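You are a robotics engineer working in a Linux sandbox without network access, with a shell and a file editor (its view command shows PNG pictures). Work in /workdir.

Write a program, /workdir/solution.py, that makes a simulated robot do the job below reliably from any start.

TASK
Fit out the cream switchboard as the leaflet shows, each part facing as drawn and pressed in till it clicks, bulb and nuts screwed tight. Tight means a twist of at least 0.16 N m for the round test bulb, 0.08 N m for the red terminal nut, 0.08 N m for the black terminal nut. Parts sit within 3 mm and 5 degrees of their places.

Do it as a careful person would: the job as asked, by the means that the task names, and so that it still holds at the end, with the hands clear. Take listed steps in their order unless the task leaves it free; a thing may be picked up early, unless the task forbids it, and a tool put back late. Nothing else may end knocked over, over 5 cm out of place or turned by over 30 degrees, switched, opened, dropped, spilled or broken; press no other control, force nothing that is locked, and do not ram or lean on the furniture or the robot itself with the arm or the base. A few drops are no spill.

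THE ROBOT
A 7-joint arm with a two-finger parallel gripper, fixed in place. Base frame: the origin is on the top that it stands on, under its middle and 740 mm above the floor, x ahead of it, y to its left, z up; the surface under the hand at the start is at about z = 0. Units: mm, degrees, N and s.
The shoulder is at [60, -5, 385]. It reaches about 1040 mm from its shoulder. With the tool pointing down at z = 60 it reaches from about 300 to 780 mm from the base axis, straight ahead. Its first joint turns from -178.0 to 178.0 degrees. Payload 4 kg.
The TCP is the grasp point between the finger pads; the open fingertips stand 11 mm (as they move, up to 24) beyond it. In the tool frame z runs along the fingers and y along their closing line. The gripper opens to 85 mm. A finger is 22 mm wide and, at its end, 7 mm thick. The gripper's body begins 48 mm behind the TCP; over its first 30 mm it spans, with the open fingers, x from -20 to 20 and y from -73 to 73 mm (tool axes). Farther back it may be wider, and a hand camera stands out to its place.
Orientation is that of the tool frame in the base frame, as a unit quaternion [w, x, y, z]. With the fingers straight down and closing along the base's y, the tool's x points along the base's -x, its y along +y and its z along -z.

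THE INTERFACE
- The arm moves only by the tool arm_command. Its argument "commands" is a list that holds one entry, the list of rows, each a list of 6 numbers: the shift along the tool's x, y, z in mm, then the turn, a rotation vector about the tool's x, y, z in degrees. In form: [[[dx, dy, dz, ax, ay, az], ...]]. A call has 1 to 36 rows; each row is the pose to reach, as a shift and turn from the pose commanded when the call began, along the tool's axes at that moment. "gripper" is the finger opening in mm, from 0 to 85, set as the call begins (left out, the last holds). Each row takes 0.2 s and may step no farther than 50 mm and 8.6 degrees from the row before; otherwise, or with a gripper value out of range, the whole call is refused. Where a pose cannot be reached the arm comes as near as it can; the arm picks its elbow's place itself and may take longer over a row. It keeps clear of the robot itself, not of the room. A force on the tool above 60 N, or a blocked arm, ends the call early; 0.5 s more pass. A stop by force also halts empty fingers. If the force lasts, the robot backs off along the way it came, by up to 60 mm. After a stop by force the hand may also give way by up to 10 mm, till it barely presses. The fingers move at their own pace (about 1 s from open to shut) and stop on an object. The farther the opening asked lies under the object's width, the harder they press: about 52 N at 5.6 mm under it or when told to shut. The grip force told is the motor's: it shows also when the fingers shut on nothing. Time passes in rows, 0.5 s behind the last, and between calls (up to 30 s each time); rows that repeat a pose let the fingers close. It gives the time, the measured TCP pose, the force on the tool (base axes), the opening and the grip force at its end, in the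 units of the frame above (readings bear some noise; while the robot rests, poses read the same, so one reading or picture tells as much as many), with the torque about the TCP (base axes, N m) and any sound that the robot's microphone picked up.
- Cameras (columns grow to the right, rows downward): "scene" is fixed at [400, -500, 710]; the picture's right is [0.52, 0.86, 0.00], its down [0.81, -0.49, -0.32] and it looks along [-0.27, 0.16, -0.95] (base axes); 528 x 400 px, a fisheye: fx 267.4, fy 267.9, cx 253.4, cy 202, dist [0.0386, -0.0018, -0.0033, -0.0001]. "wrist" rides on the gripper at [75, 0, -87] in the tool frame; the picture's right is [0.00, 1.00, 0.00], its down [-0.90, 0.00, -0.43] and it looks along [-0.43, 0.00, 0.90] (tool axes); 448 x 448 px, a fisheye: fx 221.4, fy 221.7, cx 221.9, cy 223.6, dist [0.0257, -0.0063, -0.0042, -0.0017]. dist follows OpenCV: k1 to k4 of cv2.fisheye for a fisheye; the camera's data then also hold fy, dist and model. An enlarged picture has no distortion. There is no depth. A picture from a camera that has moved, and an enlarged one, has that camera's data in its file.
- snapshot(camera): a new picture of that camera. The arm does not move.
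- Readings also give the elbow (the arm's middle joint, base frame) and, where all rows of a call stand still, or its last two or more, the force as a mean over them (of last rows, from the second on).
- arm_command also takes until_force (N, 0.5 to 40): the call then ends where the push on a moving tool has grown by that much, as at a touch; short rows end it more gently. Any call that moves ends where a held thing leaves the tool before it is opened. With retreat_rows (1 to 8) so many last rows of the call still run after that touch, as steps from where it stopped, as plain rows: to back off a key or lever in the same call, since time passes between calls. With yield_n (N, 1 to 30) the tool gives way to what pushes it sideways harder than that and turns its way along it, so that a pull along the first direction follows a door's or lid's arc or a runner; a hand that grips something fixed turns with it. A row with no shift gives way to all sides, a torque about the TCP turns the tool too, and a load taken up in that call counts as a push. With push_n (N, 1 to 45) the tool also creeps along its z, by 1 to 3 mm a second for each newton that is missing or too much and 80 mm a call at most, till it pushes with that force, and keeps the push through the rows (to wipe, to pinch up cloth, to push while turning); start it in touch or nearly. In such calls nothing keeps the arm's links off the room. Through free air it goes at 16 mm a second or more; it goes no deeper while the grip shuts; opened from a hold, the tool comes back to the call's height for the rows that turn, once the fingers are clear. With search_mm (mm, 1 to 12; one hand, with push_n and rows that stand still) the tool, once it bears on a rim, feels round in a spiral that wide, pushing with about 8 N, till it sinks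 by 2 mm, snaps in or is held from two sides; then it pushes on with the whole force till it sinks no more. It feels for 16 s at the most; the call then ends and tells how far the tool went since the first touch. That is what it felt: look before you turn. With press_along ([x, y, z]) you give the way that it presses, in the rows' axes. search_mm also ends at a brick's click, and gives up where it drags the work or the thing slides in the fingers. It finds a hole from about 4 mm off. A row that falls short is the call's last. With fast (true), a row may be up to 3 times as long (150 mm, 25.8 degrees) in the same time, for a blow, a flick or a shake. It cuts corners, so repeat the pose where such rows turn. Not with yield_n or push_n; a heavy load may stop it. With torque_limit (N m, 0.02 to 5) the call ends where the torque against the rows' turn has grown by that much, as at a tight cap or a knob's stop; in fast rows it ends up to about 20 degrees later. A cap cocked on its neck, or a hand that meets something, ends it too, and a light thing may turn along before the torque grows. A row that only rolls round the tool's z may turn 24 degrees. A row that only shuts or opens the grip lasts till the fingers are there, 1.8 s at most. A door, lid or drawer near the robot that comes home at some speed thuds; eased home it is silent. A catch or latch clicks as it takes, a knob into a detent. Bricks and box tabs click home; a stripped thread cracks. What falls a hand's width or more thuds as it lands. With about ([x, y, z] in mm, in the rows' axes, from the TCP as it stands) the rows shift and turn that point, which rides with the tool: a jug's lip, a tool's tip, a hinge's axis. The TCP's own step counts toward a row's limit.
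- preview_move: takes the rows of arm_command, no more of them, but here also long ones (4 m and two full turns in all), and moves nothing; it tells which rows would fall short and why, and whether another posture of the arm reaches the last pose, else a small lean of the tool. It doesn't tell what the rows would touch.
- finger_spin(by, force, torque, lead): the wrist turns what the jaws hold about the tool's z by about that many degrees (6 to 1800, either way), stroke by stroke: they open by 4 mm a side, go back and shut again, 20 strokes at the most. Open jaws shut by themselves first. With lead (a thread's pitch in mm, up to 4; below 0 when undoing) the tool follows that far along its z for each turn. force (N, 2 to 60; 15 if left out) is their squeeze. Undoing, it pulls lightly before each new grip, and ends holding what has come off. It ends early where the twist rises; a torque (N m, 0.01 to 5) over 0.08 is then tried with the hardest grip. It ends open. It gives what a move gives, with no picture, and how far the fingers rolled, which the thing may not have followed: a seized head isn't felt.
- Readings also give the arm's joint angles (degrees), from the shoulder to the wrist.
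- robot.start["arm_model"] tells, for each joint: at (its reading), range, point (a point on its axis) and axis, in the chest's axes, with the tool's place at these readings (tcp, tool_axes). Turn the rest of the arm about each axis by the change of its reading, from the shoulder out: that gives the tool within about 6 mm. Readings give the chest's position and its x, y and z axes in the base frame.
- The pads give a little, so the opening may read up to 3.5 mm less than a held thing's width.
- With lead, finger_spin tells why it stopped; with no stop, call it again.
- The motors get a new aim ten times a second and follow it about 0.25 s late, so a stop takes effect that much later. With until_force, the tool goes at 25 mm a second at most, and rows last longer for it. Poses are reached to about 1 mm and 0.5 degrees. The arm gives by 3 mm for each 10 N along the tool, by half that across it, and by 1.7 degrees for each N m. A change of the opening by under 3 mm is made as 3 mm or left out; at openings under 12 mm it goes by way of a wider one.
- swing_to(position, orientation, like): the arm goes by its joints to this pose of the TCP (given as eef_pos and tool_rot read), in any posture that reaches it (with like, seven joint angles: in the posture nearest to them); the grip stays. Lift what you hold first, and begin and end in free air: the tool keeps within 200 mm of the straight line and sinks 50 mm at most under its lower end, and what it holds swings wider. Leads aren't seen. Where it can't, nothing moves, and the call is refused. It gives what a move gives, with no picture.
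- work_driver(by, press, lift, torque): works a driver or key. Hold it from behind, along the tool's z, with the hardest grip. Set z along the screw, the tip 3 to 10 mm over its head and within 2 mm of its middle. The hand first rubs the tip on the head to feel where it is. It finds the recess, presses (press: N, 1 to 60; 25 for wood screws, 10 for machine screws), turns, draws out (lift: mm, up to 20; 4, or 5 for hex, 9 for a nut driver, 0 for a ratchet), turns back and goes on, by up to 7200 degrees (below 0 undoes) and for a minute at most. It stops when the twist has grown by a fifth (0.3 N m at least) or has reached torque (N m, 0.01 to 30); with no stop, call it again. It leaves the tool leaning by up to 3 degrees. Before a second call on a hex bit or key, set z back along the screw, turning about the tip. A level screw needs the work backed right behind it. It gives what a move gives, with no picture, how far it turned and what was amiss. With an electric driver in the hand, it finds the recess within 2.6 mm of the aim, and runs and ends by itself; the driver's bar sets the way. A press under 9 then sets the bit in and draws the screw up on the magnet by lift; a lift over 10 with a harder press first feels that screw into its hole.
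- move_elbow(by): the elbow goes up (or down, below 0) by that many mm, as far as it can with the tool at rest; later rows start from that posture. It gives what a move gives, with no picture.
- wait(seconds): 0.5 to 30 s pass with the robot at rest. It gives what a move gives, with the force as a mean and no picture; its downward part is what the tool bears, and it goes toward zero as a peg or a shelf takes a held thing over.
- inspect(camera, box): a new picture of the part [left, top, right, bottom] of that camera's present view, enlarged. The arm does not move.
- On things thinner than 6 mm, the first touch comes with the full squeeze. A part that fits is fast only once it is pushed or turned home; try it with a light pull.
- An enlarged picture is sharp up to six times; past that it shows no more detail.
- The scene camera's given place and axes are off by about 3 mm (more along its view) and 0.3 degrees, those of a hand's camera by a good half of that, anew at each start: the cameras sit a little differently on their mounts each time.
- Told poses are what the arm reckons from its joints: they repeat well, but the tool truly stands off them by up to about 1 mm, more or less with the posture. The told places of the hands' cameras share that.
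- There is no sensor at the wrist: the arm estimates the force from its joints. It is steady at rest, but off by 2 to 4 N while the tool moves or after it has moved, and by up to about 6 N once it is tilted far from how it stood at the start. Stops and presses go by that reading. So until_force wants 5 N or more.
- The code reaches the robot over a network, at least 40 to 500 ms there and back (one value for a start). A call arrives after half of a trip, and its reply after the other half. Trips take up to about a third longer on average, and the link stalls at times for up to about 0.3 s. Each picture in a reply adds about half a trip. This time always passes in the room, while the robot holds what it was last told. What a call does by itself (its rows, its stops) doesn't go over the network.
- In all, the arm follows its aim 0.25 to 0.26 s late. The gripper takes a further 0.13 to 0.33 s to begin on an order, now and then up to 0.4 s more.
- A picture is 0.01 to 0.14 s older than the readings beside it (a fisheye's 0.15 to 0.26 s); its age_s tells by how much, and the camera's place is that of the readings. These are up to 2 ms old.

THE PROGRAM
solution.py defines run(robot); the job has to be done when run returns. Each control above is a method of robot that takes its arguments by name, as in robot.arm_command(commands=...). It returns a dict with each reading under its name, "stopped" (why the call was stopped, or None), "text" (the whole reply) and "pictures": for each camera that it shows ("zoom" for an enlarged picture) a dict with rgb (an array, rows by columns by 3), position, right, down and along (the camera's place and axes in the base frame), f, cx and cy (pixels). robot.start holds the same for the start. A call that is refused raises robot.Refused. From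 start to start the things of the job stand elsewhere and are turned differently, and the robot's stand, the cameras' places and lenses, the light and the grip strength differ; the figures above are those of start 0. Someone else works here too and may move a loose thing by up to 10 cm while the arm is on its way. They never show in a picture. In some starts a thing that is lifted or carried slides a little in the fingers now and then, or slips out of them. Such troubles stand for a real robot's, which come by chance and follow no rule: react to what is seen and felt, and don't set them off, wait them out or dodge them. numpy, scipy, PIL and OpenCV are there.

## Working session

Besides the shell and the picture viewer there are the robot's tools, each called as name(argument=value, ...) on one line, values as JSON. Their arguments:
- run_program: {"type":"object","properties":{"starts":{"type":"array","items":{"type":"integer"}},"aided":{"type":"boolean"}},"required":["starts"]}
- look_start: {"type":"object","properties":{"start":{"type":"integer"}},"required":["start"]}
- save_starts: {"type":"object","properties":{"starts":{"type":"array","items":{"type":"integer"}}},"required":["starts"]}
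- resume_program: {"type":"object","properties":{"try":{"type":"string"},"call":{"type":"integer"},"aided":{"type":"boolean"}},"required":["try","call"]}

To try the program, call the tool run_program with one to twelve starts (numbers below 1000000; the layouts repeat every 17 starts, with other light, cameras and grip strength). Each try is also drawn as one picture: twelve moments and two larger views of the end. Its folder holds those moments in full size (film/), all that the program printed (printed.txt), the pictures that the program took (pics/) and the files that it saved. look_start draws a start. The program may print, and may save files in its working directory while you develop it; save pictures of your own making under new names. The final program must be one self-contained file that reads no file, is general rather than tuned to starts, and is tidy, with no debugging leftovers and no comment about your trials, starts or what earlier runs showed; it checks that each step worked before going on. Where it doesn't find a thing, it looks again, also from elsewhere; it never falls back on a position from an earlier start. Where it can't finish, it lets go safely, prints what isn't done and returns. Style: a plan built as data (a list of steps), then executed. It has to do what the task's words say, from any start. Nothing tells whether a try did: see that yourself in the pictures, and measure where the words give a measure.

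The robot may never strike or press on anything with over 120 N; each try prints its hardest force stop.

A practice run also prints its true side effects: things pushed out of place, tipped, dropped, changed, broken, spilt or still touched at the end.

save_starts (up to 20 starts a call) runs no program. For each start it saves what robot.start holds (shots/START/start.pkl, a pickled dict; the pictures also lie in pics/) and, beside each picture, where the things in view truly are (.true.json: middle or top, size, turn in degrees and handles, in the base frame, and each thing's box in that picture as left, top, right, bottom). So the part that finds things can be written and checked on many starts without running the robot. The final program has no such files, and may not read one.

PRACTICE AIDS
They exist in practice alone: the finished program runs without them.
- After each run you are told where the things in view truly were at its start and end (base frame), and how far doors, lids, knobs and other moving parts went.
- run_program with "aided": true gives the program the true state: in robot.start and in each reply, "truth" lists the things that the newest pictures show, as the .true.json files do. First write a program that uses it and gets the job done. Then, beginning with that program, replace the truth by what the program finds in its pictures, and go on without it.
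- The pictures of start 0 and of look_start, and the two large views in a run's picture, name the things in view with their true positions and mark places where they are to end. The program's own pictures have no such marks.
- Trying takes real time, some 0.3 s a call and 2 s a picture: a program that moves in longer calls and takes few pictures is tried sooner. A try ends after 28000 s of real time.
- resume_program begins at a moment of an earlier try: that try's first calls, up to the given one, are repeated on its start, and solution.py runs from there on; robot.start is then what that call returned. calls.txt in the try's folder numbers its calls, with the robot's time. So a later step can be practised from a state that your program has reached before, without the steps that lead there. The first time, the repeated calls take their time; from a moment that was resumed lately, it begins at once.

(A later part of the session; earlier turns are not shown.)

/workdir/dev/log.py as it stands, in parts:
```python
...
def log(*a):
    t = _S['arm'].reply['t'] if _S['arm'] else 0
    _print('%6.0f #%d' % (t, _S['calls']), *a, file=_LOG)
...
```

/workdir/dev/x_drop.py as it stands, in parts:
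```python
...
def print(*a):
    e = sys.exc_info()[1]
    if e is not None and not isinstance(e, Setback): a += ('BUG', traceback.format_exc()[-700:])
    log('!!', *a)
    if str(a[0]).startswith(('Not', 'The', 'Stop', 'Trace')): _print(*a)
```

run_program(starts=[1,2,3,7,15,9,10,11,12,14], aided=true)

```text
start 1: the program ran to its end; ended at 5931 s after 3397 calls; force stops 1, the hardest at 60 N; side effects: none; picture: runs/035_start1/film.png
truly, at the start (base frame, mm): black terminal middle [541.0, -38.0, 10.0], turned 17.0 degrees; bulb holder middle [668.0, 242.0, 22.0], turned 58.0 degrees; white socket middle [-30.0, -231.0, 15.0], turned 152.0 degrees; black socket middle [93.0, -309.0, 15.0], turned 8.0 degrees; fan regulator middle [185.0, -243.0, 19.0], turned 133.0 degrees; main switch middle [318.0, 241.0, 16.0], turned -27.0 degrees; fuse base middle [595.0, 202.0, 14.0], turned 144.0 degrees; pilot lamp middle [474.0, 307.0, 12.0], turned 166.0 degrees; piano switch middle [275.0, -230.0, 12.0], turned 61.0 degrees; piano switch middle [202.0, -350.0, 12.0], turned -91.0 degrees; piano switch middle [286.0, -476.0, 12.0], turned -142.0 degrees; piano switch middle [315.0, -385.0, 12.0], turned -58.0 degrees; fuse carrier middle [638.0, 351.0, 10.0], turned -37.0 degrees; regulator knob middle [302.0, -307.0, 9.0], turned 63.0 degrees; red terminal nut middle [393.0, -181.0, 10.0], turned -63.0 degrees; black terminal nut middle [525.0, -110.0, 10.0], turned -19.0 degrees
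truly, at the end (base frame, mm): red terminal middle [510.0, 35.0, 49.0], turned -45.0 degrees; black terminal middle [474.0, 70.0, 49.0], turned -135.0 degrees; bulb holder middle [447.0, 8.0, 53.0], turned 45.0 degrees; white socket middle [400.0, -38.0, 46.0], turned -135.0 degrees; black socket middle [335.0, -69.0, 60.0], turned -171.0 degrees; fan regulator middle [310.0, -129.0, 50.0], turned -135.0 degrees; main switch middle [416.0, 110.0, 47.0], turned -135.0 degrees; fuse base middle [380.0, 74.0, 45.0], turned -135.0 degrees; pilot lamp middle [349.0, 43.0, 48.0], turned 45.0 degrees; piano switch middle [197.0, -26.0, 12.0], turned 131.0 degrees; piano switch middle [240.0, -66.0, 47.0], turned -135.0 degrees; piano switch middle [293.0, -12.0, 47.0], turned -134.0 degrees; piano switch middle [267.0, -39.0, 47.0], turned -136.0 degrees; fuse carrier middle [380.0, 74.0, 63.0], turned -135.0 degrees; regulator knob middle [310.0, -129.0, 66.0], turned -135.0 degrees; red terminal nut middle [510.0, 35.0, 65.0], turned -28.0 degrees
Not done: black socket, piano switch

start 2: the program ran to its end; ended at 3615 s after 1855 calls; force stops 0; side effects: none; picture: runs/035_start2/film.png
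truly, at the start (base frame, mm): red terminal middle [546.0, -59.0, 10.0], turned 150.0 degrees; black terminal middle [645.0, -23.0, 10.0], turned -129.0 degrees; bulb holder middle [554.0, 222.0, 22.0], turned 85.0 degrees; white socket middle [166.0, -235.0, 15.0], turned -125.0 degrees; black socket middle [144.0, -469.0, 15.0], turned -96.0 degrees; fan regulator middle [49.0, -376.0, 19.0], turned 114.0 degrees; main switch middle [334.0, 157.0, 16.0], turned 156.0 degrees; fuse base middle [510.0, -117.0, 14.0], turned 160.0 degrees; pilot lamp middle [406.0, 356.0, 12.0], turned -112.0 degrees; piano switch middle [-112.0, -249.0, 12.0], turned -166.0 degrees; piano switch middle [-66.0, -335.0, 12.0], turned -90.0 degrees; piano switch middle [390.0, -232.0, 12.0], turned -3.0 degrees; piano switch middle [355.0, -330.0, 12.0], turned 150.0 degrees; fuse carrier middle [594.0, 328.0, 10.0], turned 175.0 degrees; regulator knob middle [306.0, -262.0, 9.0], turned 41.0 degrees; red terminal nut middle [442.0, -144.0, 10.0], turned -179.0 degrees
truly, at the end (base frame, mm): red terminal middle [474.0, -1.0, 49.0], turned -135.0 degrees; black terminal middle [439.0, 35.0, 49.0], turned 135.0 degrees; bulb holder middle [412.0, -27.0, 53.0], turned -45.0 degrees; white socket middle [365.0, -74.0, 46.0], turned -135.0 degrees; black socket middle [320.0, -119.0, 46.0], turned -135.0 degrees; fan regulator middle [274.0, -164.0, 50.0], turned -135.0 degrees; main switch middle [380.0, 75.0, 47.0], turned -135.0 degrees; fuse base middle [344.0, 39.0, 45.0], turned 45.0 degrees; pilot lamp middle [313.0, 8.0, 48.0], turned -135.0 degrees; piano switch middle [-112.0, -249.0, 12.0], turned -166.0 degrees; piano switch middle [235.0, -83.0, 56.0], turned -160.0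 degrees; piano switch middle [390.0, -232.0, 12.0], turned -3.0 degrees; piano switch middle [355.0, -330.0, 12.0], turned 150.0 degrees; fuse carrier middle [345.0, 39.0, 63.0], turned 45.0 degrees; regulator knob middle [400.0, 371.0, 9.0], turned -38.0 degrees; red terminal nut middle [474.0, -1.0, 65.0], turned 113.0 degrees
Not done: piano switch, piano switch, piano switch, piano switch, regulator knob

start 3: the program ran to its end; ended at 5531 s after 3076 calls; force stops 0; side effects: none; picture: runs/035_start3/film.png
truly, at the start (base frame, mm): red terminal middle [413.0, 409.0, 10.0], turned 131.0 degrees; black terminal middle [408.0, 251.0, 10.0], turned -133.0 degrees; bulb holder middle [274.0, 712.0, 22.0], turned 30.0 degrees; white socket middle [499.0, -35.0, 15.0], turned 14.0 degrees; black socket middle [409.0, 20.0, 15.0], turned -94.0 degrees; fan regulator middle [275.0, -184.0, 19.0], turned 2.0 degrees; main switch middle [79.0, 484.0, 16.0], turned -38.0 degrees; fuse base middle [203.0, 487.0, 14.0], turned 25.0 degrees; pilot lamp middle [113.0, 589.0, 12.0], turned -75.0 degrees; piano switch middle [272.0, -44.0, 12.0], turned 6.0 degrees; piano switch middle [450.0, -236.0, 12.0], turned -4.0 degrees; piano switch middle [203.0, 29.0, 12.0], turned -114.0 degrees; piano switch middle [131.0, -250.0, 12.0], turned 41.0 degrees; fuse carrier middle [273.0, 553.0, 10.0], turned -24.0 degrees; regulator knob middle [415.0, 130.0, 9.0], turned -55.0 degrees; red terminal nut middle [352.0, 28.0, 10.0], turned 106.0 degrees
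truly, at the end (base frame, mm): red terminal middle [336.0, 385.0, 49.0], turned -179.0 degrees; black terminal middle [286.0, 385.0, 49.0], turned 0.0 degrees; bulb holder middle [310.0, 322.0, 53.0], turned -90.0 degrees; white socket middle [310.0, 256.0, 46.0], turned -90.0 degrees; black socket middle [310.0, 192.0, 46.0], turned -90.0 degrees; fan regulator middle [310.0, 128.0, 50.0], turned -90.0 degrees; main switch middle [216.0, 372.0, 47.0], turned -90.0 degrees; fuse base middle [216.0, 321.0, 45.0], turned 90.0 degrees; pilot lamp middle [216.0, 277.0, 48.0], turned -90.0 degrees; piano switch middle [216.0, 161.0, 47.0], turned -90.0 degrees; piano switch middle [93.0, 101.0, 12.0], turned 159.0 degrees; piano switch middle [216.0, 123.0, 47.0], turned -90.0 degrees; piano switch middle [216.0, 199.0, 47.0], turned -91.0 degrees; fuse carrier middle [210.0, 337.0, 69.0], turned 90.0 degrees; regulator knob middle [310.0, 128.0, 66.0], turned -90.0 degrees; red terminal nut middle [336.0, 385.0, 65.0], turned -27.0 degrees
Not done: piano switch, fuse carrier

start 7: the program ran to its end; ended at 2915 s after 1566 calls; force stops 0; side effects: none; picture: runs/035_start7/film.png
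truly, at the start (base frame, mm): red terminal middle [501.0, 420.0, 10.0], turned -117.0 degrees; black terminal middle [127.0, 276.0, 10.0], turned 109.0 degrees; bulb holder middle [392.0, 305.0, 22.0], turned 92.0 degrees; white socket middle [553.0, -125.0, 15.0], turned -9.0 degrees; black socket middle [254.0, -178.0, 15.0], turned 39.0 degrees; fan regulator middle [253.0, -75.0, 19.0], turned -101.0 degrees; main switch middle [216.0, 571.0, 16.0], turned -3.0 degrees; fuse base middle [72.0, 470.0, 14.0], turned 8.0 degrees; pilot lamp middle [289.0, 377.0, 12.0], turned -174.0 degrees; piano switch middle [418.0, 90.0, 12.0], turned 68.0 degrees; piano switch middle [418.0, -55.0, 12.0], turned 56.0 degrees; piano switch middle [69.0, -306.0, 12.0], turned -18.0 degrees; piano switch middle [372.0, -171.0, 12.0], turned -160.0 degrees; fuse carrier middle [242.0, 491.0, 10.0], turned -17.0 degrees; regulator knob middle [405.0, 162.0, 9.0], turned 77.0 degrees; red terminal nut middle [192.0, -284.0, 10.0], turned -85.0 degrees
truly, at the end (base frame, mm): red terminal middle [336.0, 285.0, 49.0], turned -90.0 degrees; black terminal middle [286.0, 285.0, 49.0], turned -91.0 degrees; bulb holder middle [310.0, 222.0, 53.0], turned 180.0 degrees; white socket middle [310.0, 156.0, 46.0], turned -90.0 degrees; black socket middle [310.0, 92.0, 46.0], turned -90.0 degrees; fan regulator middle [310.0, 28.0, 50.0], turned -90.0 degrees; main switch middle [216.0, 272.0, 47.0], turned -90.0 degrees; fuse base middle [216.0, 221.0, 45.0], turned -90.0 degrees; pilot lamp middle [216.0, 177.0, 48.0], turned -90.0 degrees; piano switch middle [216.0, 99.0, 47.0], turned -91.0 degrees; piano switch middle [216.0, 23.0, 47.0], turned -90.0 degrees; piano switch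 middle [216.0, 61.0, 47.0], turned -90.0 degrees; piano switch middle [31.0, 212.0, 12.0], turned 54.0 degrees; fuse carrier middle [216.0, 221.0, 63.0], turned -90.0 degrees; regulator knob middle [310.0, 28.0, 66.0], turned -90.0 degrees; red terminal nut middle [336.0, 285.0, 65.0], turned 102.0 degrees
Not done: piano switch

start 15: the program ran to its end; ended at 3197 s after 1529 calls; force stops 0; side effects: none; picture: runs/035_start15/film.png
truly, at the start (base frame, mm): red terminal middle [84.0, 526.0, 10.0], turned 132.0 degrees; black terminal middle [514.0, 487.0, 10.0], turned 73.0 degrees; white socket middle [419.0, -224.0, 15.0], turned 6.0 degrees; black socket middle [437.0, 63.0, 15.0], turned 104.0 degrees; fan regulator middle [336.0, -294.0, 19.0], turned -50.0 degrees; main switch middle [497.0, 367.0, 16.0], turned -132.0 degrees; fuse base middle [166.0, 589.0, 14.0], turned 139.0 degrees; pilot lamp middle [287.0, 401.0, 12.0], turned -29.0 degrees; piano switch middle [72.0, -247.0, 12.0], turned 14.0 degrees; piano switch middle [337.0, -114.0, 12.0], turned 25.0 degrees; piano switch middle [248.0, -420.0, 12.0], turned -55.0 degrees; piano switch middle [156.0, -265.0, 12.0], turned 128.0 degrees; fuse carrier middle [441.0, 204.0, 10.0], turned -129.0 degrees; regulator knob middle [266.0, -134.0, 9.0], turned -147.0 degrees; red terminal nut middle [401.0, -283.0, 10.0], turned -82.0 degrees; black terminal nut middle [447.0, -41.0, 10.0], turned -26.0 degrees
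truly, at the end (base frame, mm): red terminal middle [336.0, 235.0, 49.0], turned 180.0 degrees; black terminal middle [286.0, 235.0, 49.0], turned 180.0 degrees; bulb holder middle [310.0, 172.0, 53.0], turned -90.0 degrees; white socket middle [310.0, 106.0, 46.0], turned -90.0 degrees; black socket middle [310.0, 42.0, 46.0], turned -90.0 degrees; fan regulator middle [310.0, -22.0, 50.0], turned -90.0 degrees; main switch middle [216.0, 222.0, 47.0], turned -90.0 degrees; fuse base middle [216.0, 171.0, 45.0], turned 90.0 degrees; pilot lamp middle [216.0, 127.0, 48.0], turned -90.0 degrees; piano switch middle [216.0, 49.0, 47.0], turned -91.0 degrees; piano switch middle [216.0, 11.0, 47.0], turned -90.0 degrees; piano switch middle [216.0, -27.0, 47.0], turned -90.0 degrees; piano switch middle [216.0, 87.0, 47.0], turned -90.0 degrees; fuse carrier middle [216.0, 171.0, 63.0], turned -90.0 degrees; regulator knob middle [310.0, -22.0, 66.0], turned -90.0 degrees; red terminal nut middle [336.0, 235.0, 65.0], turned 63.0 degrees
The switchboard is fitted out.

start 9: the program ran to its end; ended at 5433 s after 3496 calls; force stops 0; side effects: none; picture: runs/035_start9/film.png
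truly, at the start (base frame, mm): red terminal middle [438.0, 83.0, 10.0], turned -110.0 degrees; black terminal middle [275.0, 159.0, 10.0], turned -148.0 degrees; bulb holder middle [696.0, -100.0, 22.0], turned -155.0 degrees; white socket middle [327.0, -307.0, 15.0], turned -179.0 degrees; black socket middle [180.0, -317.0, 15.0], turned 97.0 degrees; fan regulator middle [110.0, -433.0, 19.0], turned 179.0 degrees; main switch middle [474.0, 335.0, 16.0], turned 108.0 degrees; fuse base middle [473.0, -91.0, 14.0], turned -123.0 degrees; pilot lamp middle [345.0, 230.0, 12.0], turned -161.0 degrees; piano switch middle [69.0, -150.0, 16.0], turned -145.0 degrees; piano switch middle [61.0, -234.0, 12.0], turned -175.0 degrees; piano switch middle [-88.0, -300.0, 12.0], turned 155.0 degrees; piano switch middle [49.0, -365.0, 12.0], turned 56.0 degrees; fuse carrier middle [449.0, -181.0, 10.0], turned 170.0 degrees; regulator knob middle [335.0, -502.0, 9.0], turned 10.0 degrees; red terminal nut middle [426.0, -250.0, 10.0], turned 94.0 degrees
truly, at the end (base frame, mm): red terminal middle [439.0, -36.0, 49.0], turned -45.0 degrees; black terminal middle [404.0, -1.0, 49.0], turned -135.0 degrees; bulb holder middle [376.0, -62.0, 53.0], turned -135.0 degrees; white socket middle [329.0, -109.0, 46.0], turned -135.0 degrees; black socket middle [284.0, -154.0, 46.0], turned -135.0 degrees; fan regulator middle [241.0, -202.0, 58.0], turned -135.0 degrees; main switch middle [347.0, 42.0, 60.0], turned -159.0 degrees; fuse base middle [309.0, 3.0, 45.0], turned -135.0 degrees; pilot lamp middle [278.0, -28.0, 48.0], turned -135.0 degrees; piano switch middle [169.0, -137.0, 47.0], turned -135.0 degrees; piano switch middle [250.0, -56.0, 47.0], turned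 -135.0 degrees; piano switch middle [196.0, -110.0, 47.0], turned -135.0 degrees; piano switch middle [223.0, -83.0, 47.0], turned -135.0 degrees; fuse carrier middle [309.0, 3.0, 63.0], turned 45.0 degrees; regulator knob middle [335.0, -502.0, 9.0], turned 10.0 degrees; red terminal nut middle [439.0, -36.0, 65.0], turned 124.0 degrees
Not done: fan regulator, main switch, regulator knob

start 10: the program ran to its end; ended at 4957 s after 3215 calls; force stops 0; side effects: none; picture: runs/035_start10/film.png
truly, at the start (base frame, mm): red terminal middle [163.0, 497.0, 10.0], turned 176.0 degrees; black terminal middle [211.0, 560.0, 10.0], turned 13.0 degrees; bulb holder middle [198.0, 392.0, 22.0], turned 169.0 degrees; white socket middle [431.0, 71.0, 15.0], turned 107.0 degrees; black socket middle [323.0, -161.0, 15.0], turned 83.0 degrees; fan regulator middle [210.0, -117.0, 19.0], turned 46.0 degrees; main switch middle [257.0, 635.0, 16.0], turned -58.0 degrees; fuse base middle [489.0, 468.0, 14.0], turned 150.0 degrees; pilot lamp middle [451.0, 592.0, 12.0], turned 16.0 degrees; piano switch middle [378.0, -67.0, 12.0], turned -115.0 degrees; piano switch middle [233.0, -287.0, 12.0], turned -12.0 degrees; piano switch middle [332.0, -309.0, 12.0], turned -122.0 degrees; piano switch middle [462.0, -207.0, 12.0], turned 135.0 degrees; fuse carrier middle [102.0, 343.0, 10.0], turned 107.0 degrees; regulator knob middle [430.0, 225.0, 9.0], turned -37.0 degrees; red terminal nut middle [441.0, -62.0, 10.0], turned 143.0 degrees
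truly, at the end (base frame, mm): red terminal middle [336.0, 285.0, 49.0], turned 90.0 degrees; black terminal middle [286.0, 285.0, 49.0], turned -90.0 degrees; bulb holder middle [310.0, 222.0, 53.0], turned 90.0 degrees; white socket middle [307.0, 161.0, 60.0], turned -155.0 degrees; black socket middle [310.0, 92.0, 46.0], turned -90.0 degrees; fan regulator middle [310.0, 28.0, 50.0], turned -90.0 degrees; main switch middle [216.0, 272.0, 47.0], turned -90.0 degrees; fuse base middle [216.0, 221.0, 45.0], turned 90.0 degrees; pilot lamp middle [216.0, 177.0, 48.0], turned -90.0 degrees; piano switch middle [216.0, 99.0, 47.0], turned -90.0 degrees; piano switch middle [216.0, 23.0, 47.0], turned -90.0 degrees; piano switch middle [216.0, 137.0, 47.0], turned -90.0 degrees; piano switch middle [216.0, 61.0, 47.0], turned -90.0 degrees; fuse carrier middle [216.0, 221.0, 63.0], turned -90.0 degrees; regulator knob middle [310.0, 28.0, 66.0], turned -90.0 degrees; red terminal nut middle [336.0, 285.0, 65.0], turned 162.0 degrees
Not done: white socket, night lamp, black nut

start 11: the program ran to its end; ended at 3245 s after 1819 calls; force stops 0; side effects: none; picture: runs/035_start11/film.png
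truly, at the start (base frame, mm): red terminal middle [306.0, -245.0, 10.0], turned 51.0 degrees; black terminal middle [338.0, 64.0, 10.0], turned 74.0 degrees; bulb holder middle [406.0, -24.0, 22.0], turned 126.0 degrees; white socket middle [-76.0, -490.0, 15.0], turned 88.0 degrees; black socket middle [72.0, -449.0, 15.0], turned -11.0 degrees; fan regulator middle [-126.0, -332.0, 19.0], turned 115.0 degrees; main switch middle [163.0, 87.0, 16.0], turned -120.0 degrees; fuse base middle [330.0, 151.0, 14.0], turned -49.0 degrees; pilot lamp middle [688.0, 96.0, 12.0], turned -65.0 degrees; piano switch middle [-31.0, -295.0, 12.0], turned 123.0 degrees; piano switch middle [182.0, -398.0, 12.0], turned 160.0 degrees; piano switch middle [-14.0, -425.0, 12.0], turned -26.0 degrees; piano switch middle [42.0, -333.0, 12.0], turned -33.0 degrees; fuse carrier middle [465.0, 47.0, 10.0], turned -102.0 degrees; regulator knob middle [143.0, -592.0, 9.0], turned 49.0 degrees; red terminal nut middle [300.0, -305.0, 10.0], turned 68.0 degrees
truly, at the end (base frame, mm): red terminal middle [368.0, -107.0, 49.0], turned 135.0 degrees; black terminal middle [333.0, -71.0, 49.0], turned 135.0 degrees; bulb holder middle [305.0, -133.0, 53.0], turned -135.0 degrees; white socket middle [259.0, -180.0, 46.0], turned -135.0 degrees; black socket middle [213.0, -225.0, 46.0], turned -135.0 degrees; fan regulator middle [168.0, -270.0, 50.0], turned -135.0 degrees; main switch middle [274.0, -31.0, 47.0], turned -135.0 degrees; fuse base middle [238.0, -67.0, 45.0], turned -135.0 degrees; pilot lamp middle [207.0, -98.0, 48.0], turned -135.0 degrees; piano switch middle [179.0, -127.0, 47.0], turned -135.0 degrees; piano switch middle [152.0, -153.0, 47.0], turned -135.0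 degrees; piano switch middle [125.0, -180.0, 47.0], turned -134.0 degrees; piano switch middle [98.0, -207.0, 47.0], turned -135.0 degrees; fuse carrier middle [239.0, -68.0, 63.0], turned -135.0 degrees; regulator knob middle [187.0, -255.0, 66.0], turned -122.0 degrees; red terminal nut middle [368.0, -107.0, 65.0], turned -114.0 degrees
Not done: regulator knob

start 12: the program ran to its end; ended at 5684 s after 2900 calls; force stops 0; side effects: none; picture: runs/035_start12/film.png
truly, at the start (base frame, mm): red terminal middle [662.0, 206.0, 10.0], turned 13.0 degrees; black terminal middle [587.0, 168.0, 10.0], turned 122.0 degrees; white socket middle [216.0, -297.0, 15.0], turned 152.0 degrees; black socket middle [46.0, -332.0, 15.0], turned -55.0 degrees; fan regulator middle [-15.0, -203.0, 19.0], turned -130.0 degrees; main switch middle [340.0, 292.0, 16.0], turned -61.0 degrees; fuse base middle [601.0, 260.0, 14.0], turned -32.0 degrees; pilot lamp middle [507.0, 237.0, 12.0], turned -14.0 degrees; piano switch middle [154.0, -527.0, 12.0], turned -107.0 degrees; piano switch middle [267.0, -370.0, 12.0], turned -135.0 degrees; piano switch middle [-27.0, -428.0, 12.0], turned 116.0 degrees; piano switch middle [73.0, -234.0, 12.0], turned 92.0 degrees; fuse carrier middle [500.0, 79.0, 10.0], turned -49.0 degrees; regulator knob middle [204.0, -394.0, 9.0], turned 90.0 degrees; red terminal nut middle [151.0, -342.0, 10.0], turned 74.0 degrees; black terminal nut middle [125.0, -392.0, 10.0], turned -166.0 degrees
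truly, at the end (base frame, mm): red terminal middle [439.0, -36.0, 49.0], turned -45.0 degrees; black terminal middle [404.0, -1.0, 49.0], turned 135.0 degrees; bulb holder middle [376.0, -62.0, 53.0], turned 44.0 degrees; white socket middle [329.0, -109.0, 46.0], turned -135.0 degrees; black socket middle [284.0, -154.0, 46.0], turned -135.0 degrees; fan regulator middle [239.0, -199.0, 50.0], turned -135.0 degrees; main switch middle [351.0, 41.0, 58.0], turned 77.0 degrees; fuse base middle [309.0, 3.0, 45.0], turned 45.0 degrees; pilot lamp middle [278.0, -28.0, 48.0], turned -135.0 degrees; piano switch middle [169.0, -137.0, 47.0], turned -135.0 degrees; piano switch middle [196.0, -110.0, 47.0], turned -135.0 degrees; piano switch middle [250.0, -56.0, 47.0], turned -135.0 degrees; piano switch middle [223.0, -83.0, 47.0], turned -135.0 degrees; fuse carrier middle [309.0, 3.0, 63.0], turned -135.0 degrees; regulator knob middle [239.0, -199.0, 66.0], turned -135.0 degrees; red terminal nut middle [439.0, -36.0, 65.0], turned -143.0 degrees
Not done: main switch

start 14: the program ran to its end; ended at 5937 s after 3992 calls; force stops 0; side effects: none; picture: runs/035_start14/film.png
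truly, at the start (base frame, mm): red terminal middle [409.0, 249.0, 10.0], turned -39.0 degrees; black terminal middle [165.0, 474.0, 10.0], turned -97.0 degrees; bulb holder middle [130.0, 279.0, 22.0], turned 174.0 degrees; white socket middle [426.0, 103.0, 15.0], turned 4.0 degrees; black socket middle [498.0, -261.0, 15.0], turned -98.0 degrees; fan regulator middle [390.0, -183.0, 19.0], turned -78.0 degrees; main switch middle [300.0, 461.0, 16.0], turned -178.0 degrees; fuse base middle [213.0, 368.0, 14.0], turned -60.0 degrees; pilot lamp middle [-6.0, 380.0, 12.0], turned 96.0 degrees; piano switch middle [236.0, -122.0, 16.0], turned -121.0 degrees; piano switch middle [408.0, 6.0, 12.0], turned 101.0 degrees; piano switch middle [201.0, -231.0, 12.0], turned 121.0 degrees; piano switch middle [273.0, -354.0, 12.0], turned 118.0 degrees; fuse carrier middle [524.0, 493.0, 10.0], turned -12.0 degrees; regulator knob middle [329.0, -257.0, 9.0], turned -86.0 degrees; red terminal nut middle [267.0, -197.0, 10.0], turned 29.0 degrees
truly, at the end (base frame, mm): red terminal middle [336.0, 235.0, 49.0], turned -90.0 degrees; black terminal middle [76.0, 147.0, 10.0], turned -117.0 degrees; bulb holder middle [310.0, 172.0, 53.0], turned -180.0 degrees; white socket middle [310.0, 106.0, 46.0], turned -90.0 degrees; black socket middle [310.0, 42.0, 46.0], turned -90.0 degrees; fan regulator middle [310.0, -22.0, 50.0], turned -90.0 degrees; main switch middle [216.0, 222.0, 47.0], turned -91.0 degrees; fuse base middle [216.0, 171.0, 45.0], turned -90.0 degrees; pilot lamp middle [216.0, 127.0, 48.0], turned -90.0 degrees; piano switch middle [216.0, -27.0, 47.0], turned -90.0 degrees; piano switch middle [210.0, 54.0, 57.0], turned 97.0 degrees; piano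 switch middle [216.0, 87.0, 47.0], turned -90.0 degrees; piano switch middle [216.0, 11.0, 47.0], turned -90.0 degrees; fuse carrier middle [216.0, 171.0, 63.0], turned -90.0 degrees; regulator knob middle [310.0, -22.0, 66.0], turned -91.0 degrees; red terminal nut middle [289.0, 229.0, 54.0], turned -80.0 degrees
Not done: black terminal, piano switch, black nut, red nut
```

```bash
cd /workdir/dev && cat > sumdrop.py <<'E'
import sys,glob,re,collections
for d in sorted(glob.glob('/workdir/runs/%s_start*'%sys.argv[1])):
    L=open(d+'/log.txt').read().split('\n'); blocks=[]; 
    for l in L:
        if '=====' in l: blocks.append([l])
        elif blocks: blocks[-1].append(l)
    ok=0
    for b in blocks:
        msgs=[re.sub(r'.*!! [^:]*: ?','',l)[:28] for l in b if '!!' in l and 'Not done' not in l and 'fitted out' not in l]
        inj=any('INJECT' in l for l in b)
        if inj and len(msgs)<=1: ok+=1; continue
        if msgs and (inj or len(msgs)>1): print(d[-7:].lstrip('_'),b[0].split()[0],b[0].split('=====')[1],'INJ' if inj else '',dict(collections.Counter(msgs[1 if inj else 0:])))
    print(d[-7:],'clean recoveries',ok,'BUG' if any('BUG' in l for l in L) else '')
E
python3 sumdrop.py 035 | cut -c1-210
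```

```text
start1 177  0 fan regulator INJ {'it has slipped in the finger': 1}
start1 354  1 black socket INJ {'it is nowhere to be seen': 2}
start1 1721  1 black socket  {'it is nowhere to be seen': 2}
start1 2950  9 piano switch  {'the hand has no room to take': 2}
start1 3124  11 fuse base INJ {'it is not where it was seen': 1, 'the hand has no room to take': 2}
start1 3307  12 main switch INJ {'something is in the way to i': 14}
start1 4300  9 piano switch  {'the hand has no room to take': 2}
_start1 clean recoveries 7 
start10 239  1 black socket INJ {'it is not where it was seen': 2, '   480 #335 !! fingertips bl': 1}
start10 502  2 white socket INJ {'it is nowhere to be seen': 1, 'it is not where it was seen': 13}
start10 1933  2 white socket  {'it is not where it was seen': 13}
start10 3518  16 black nut INJ {'it is nowhere to be seen': 2}
start10 4289  16 black nut  {'it is nowhere to be seen': 2}
start10 clean recoveries 5 
start11 735  6 piano switch INJ {'it has slipped in the finger': 1}
start11 1020  7 piano switch INJ {'it has slipped in the finger': 1}
start11 1314  8 piano switch INJ {'it is not where it was seen': 1}
start11 1982  13 regulator knob INJ {'the hand has no room to take': 2}
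start11 2109  14 fuse carrier INJ {'it is not where it was seen': 1}
start11 2970  13 regulator knob  {'the hand has no room to take': 2}
start11 clean recoveries 2 
start12 2011  12 main switch INJ {'it is nowhere to be seen': 2, 'it is not where it was seen': 3}
start12 3468  12 main switch  {'it is not where it was seen': 2, 'it is nowhere to be seen': 2}
start12 clean recoveries 7 
start14 479  4 black terminal INJ {'it is nowhere to be seen': 2}
start14 1427  4 black terminal  {'it is nowhere to be seen': 2}
start14 2207  8 piano switch INJ {'something is in the way to i': 12}
start14 3297  9 piano switch INJ {'  3497 #2301 !! fingertips p': 1}
start14 3751  8 piano switch  {'it is nowhere to be seen': 2}
start14 4654  17 red nut INJ {'it is nowhere to be seen': 2}
start14 5216  17 red nut  {'it is nowhere to be seen': 2}
start14 clean recoveries 2 
start15 328  2 white socket INJ {'it is not where it was seen': 1}
start15 995  7 piano switch INJ {'it is not where it was seen': 1}
start15 1451  9 piano switch INJ {'it is not where it was seen': 1}
start15 clean recoveries 4 
start2 907  6 piano switch INJ {'the hand has no room to take': 2}
start2 1093  7 piano switch  {'the hand has no room to take': 2}
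start2 1139  8 piano switch  {'the hand has no room to take': 2}
start2 1183  9 piano switch  {'the hand has no room to take': 2}
start2 1556  6 piano switch  {'the hand has no room to take': 2}
start2 1598  7 piano switch  {'the hand has no room to take': 2}
start2 1640  8 piano switch  {'the hand has no room to take': 2}
start2 1683  9 piano switch  {'the hand has no room to take': 2}
start2 1730  13 regulator knob INJ {'the hand has no room to take': 2}
_start2 clean recoveries 6 
start3 802  6 piano switch INJ {'it has slipped in the finger': 1}
start3 1301  9 piano switch  {'it is nowhere to be seen': 2}
start3 1972  10 pilot lamp INJ {'the hand has no room to take': 2}
start3 2906  9 piano switch  {'it is nowhere to be seen': 2}
start3 4016  14 fuse carrier INJ {'the hand has no room to take': 2}
start3 5216  14 fuse carrier  {'the hand has no room to take': 2}
_start3 clean recoveries 6 
start7 1244  9 piano switch  {'the hand has no room to take': 2}
start7 1764  9 piano switch  {'the hand has no room to take': 2}
_start7 clean recoveries 6 
start9 173  0 fan regulator INJ {'it has slipped in the finger': 1, 'it is nowhere to be seen': 2}
start9 1469  0 fan regulator  {'it is nowhere to be seen': 2}
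start9 2888  12 main switch INJ {'it is not where it was seen': 3, 'it is nowhere to be seen': 2}
start9 4014  12 main switch  {'it is nowhere to be seen': 2}
_start9 clean recoveries 3 
```

```bash
cd /workdir && wc -l src/* && ls runs | tail -20
```

```text
  163 src/a_geom.py
  262 src/b_models.py
  385 src/c_vision.py
  389 src/d_plan.py
  118 src/e_arm.py
  258 src/f_bench.py
  381 src/g_job.py
 1956 total
034_start11
034_start12
034_start13
034_start14
034_start16
034_start23
034_start4
034_start5
034_start8
034_start9
035_start1
035_start10
035_start11
035_start12
035_start14
035_start15
035_start2
035_start3
035_start7
035_start9
```

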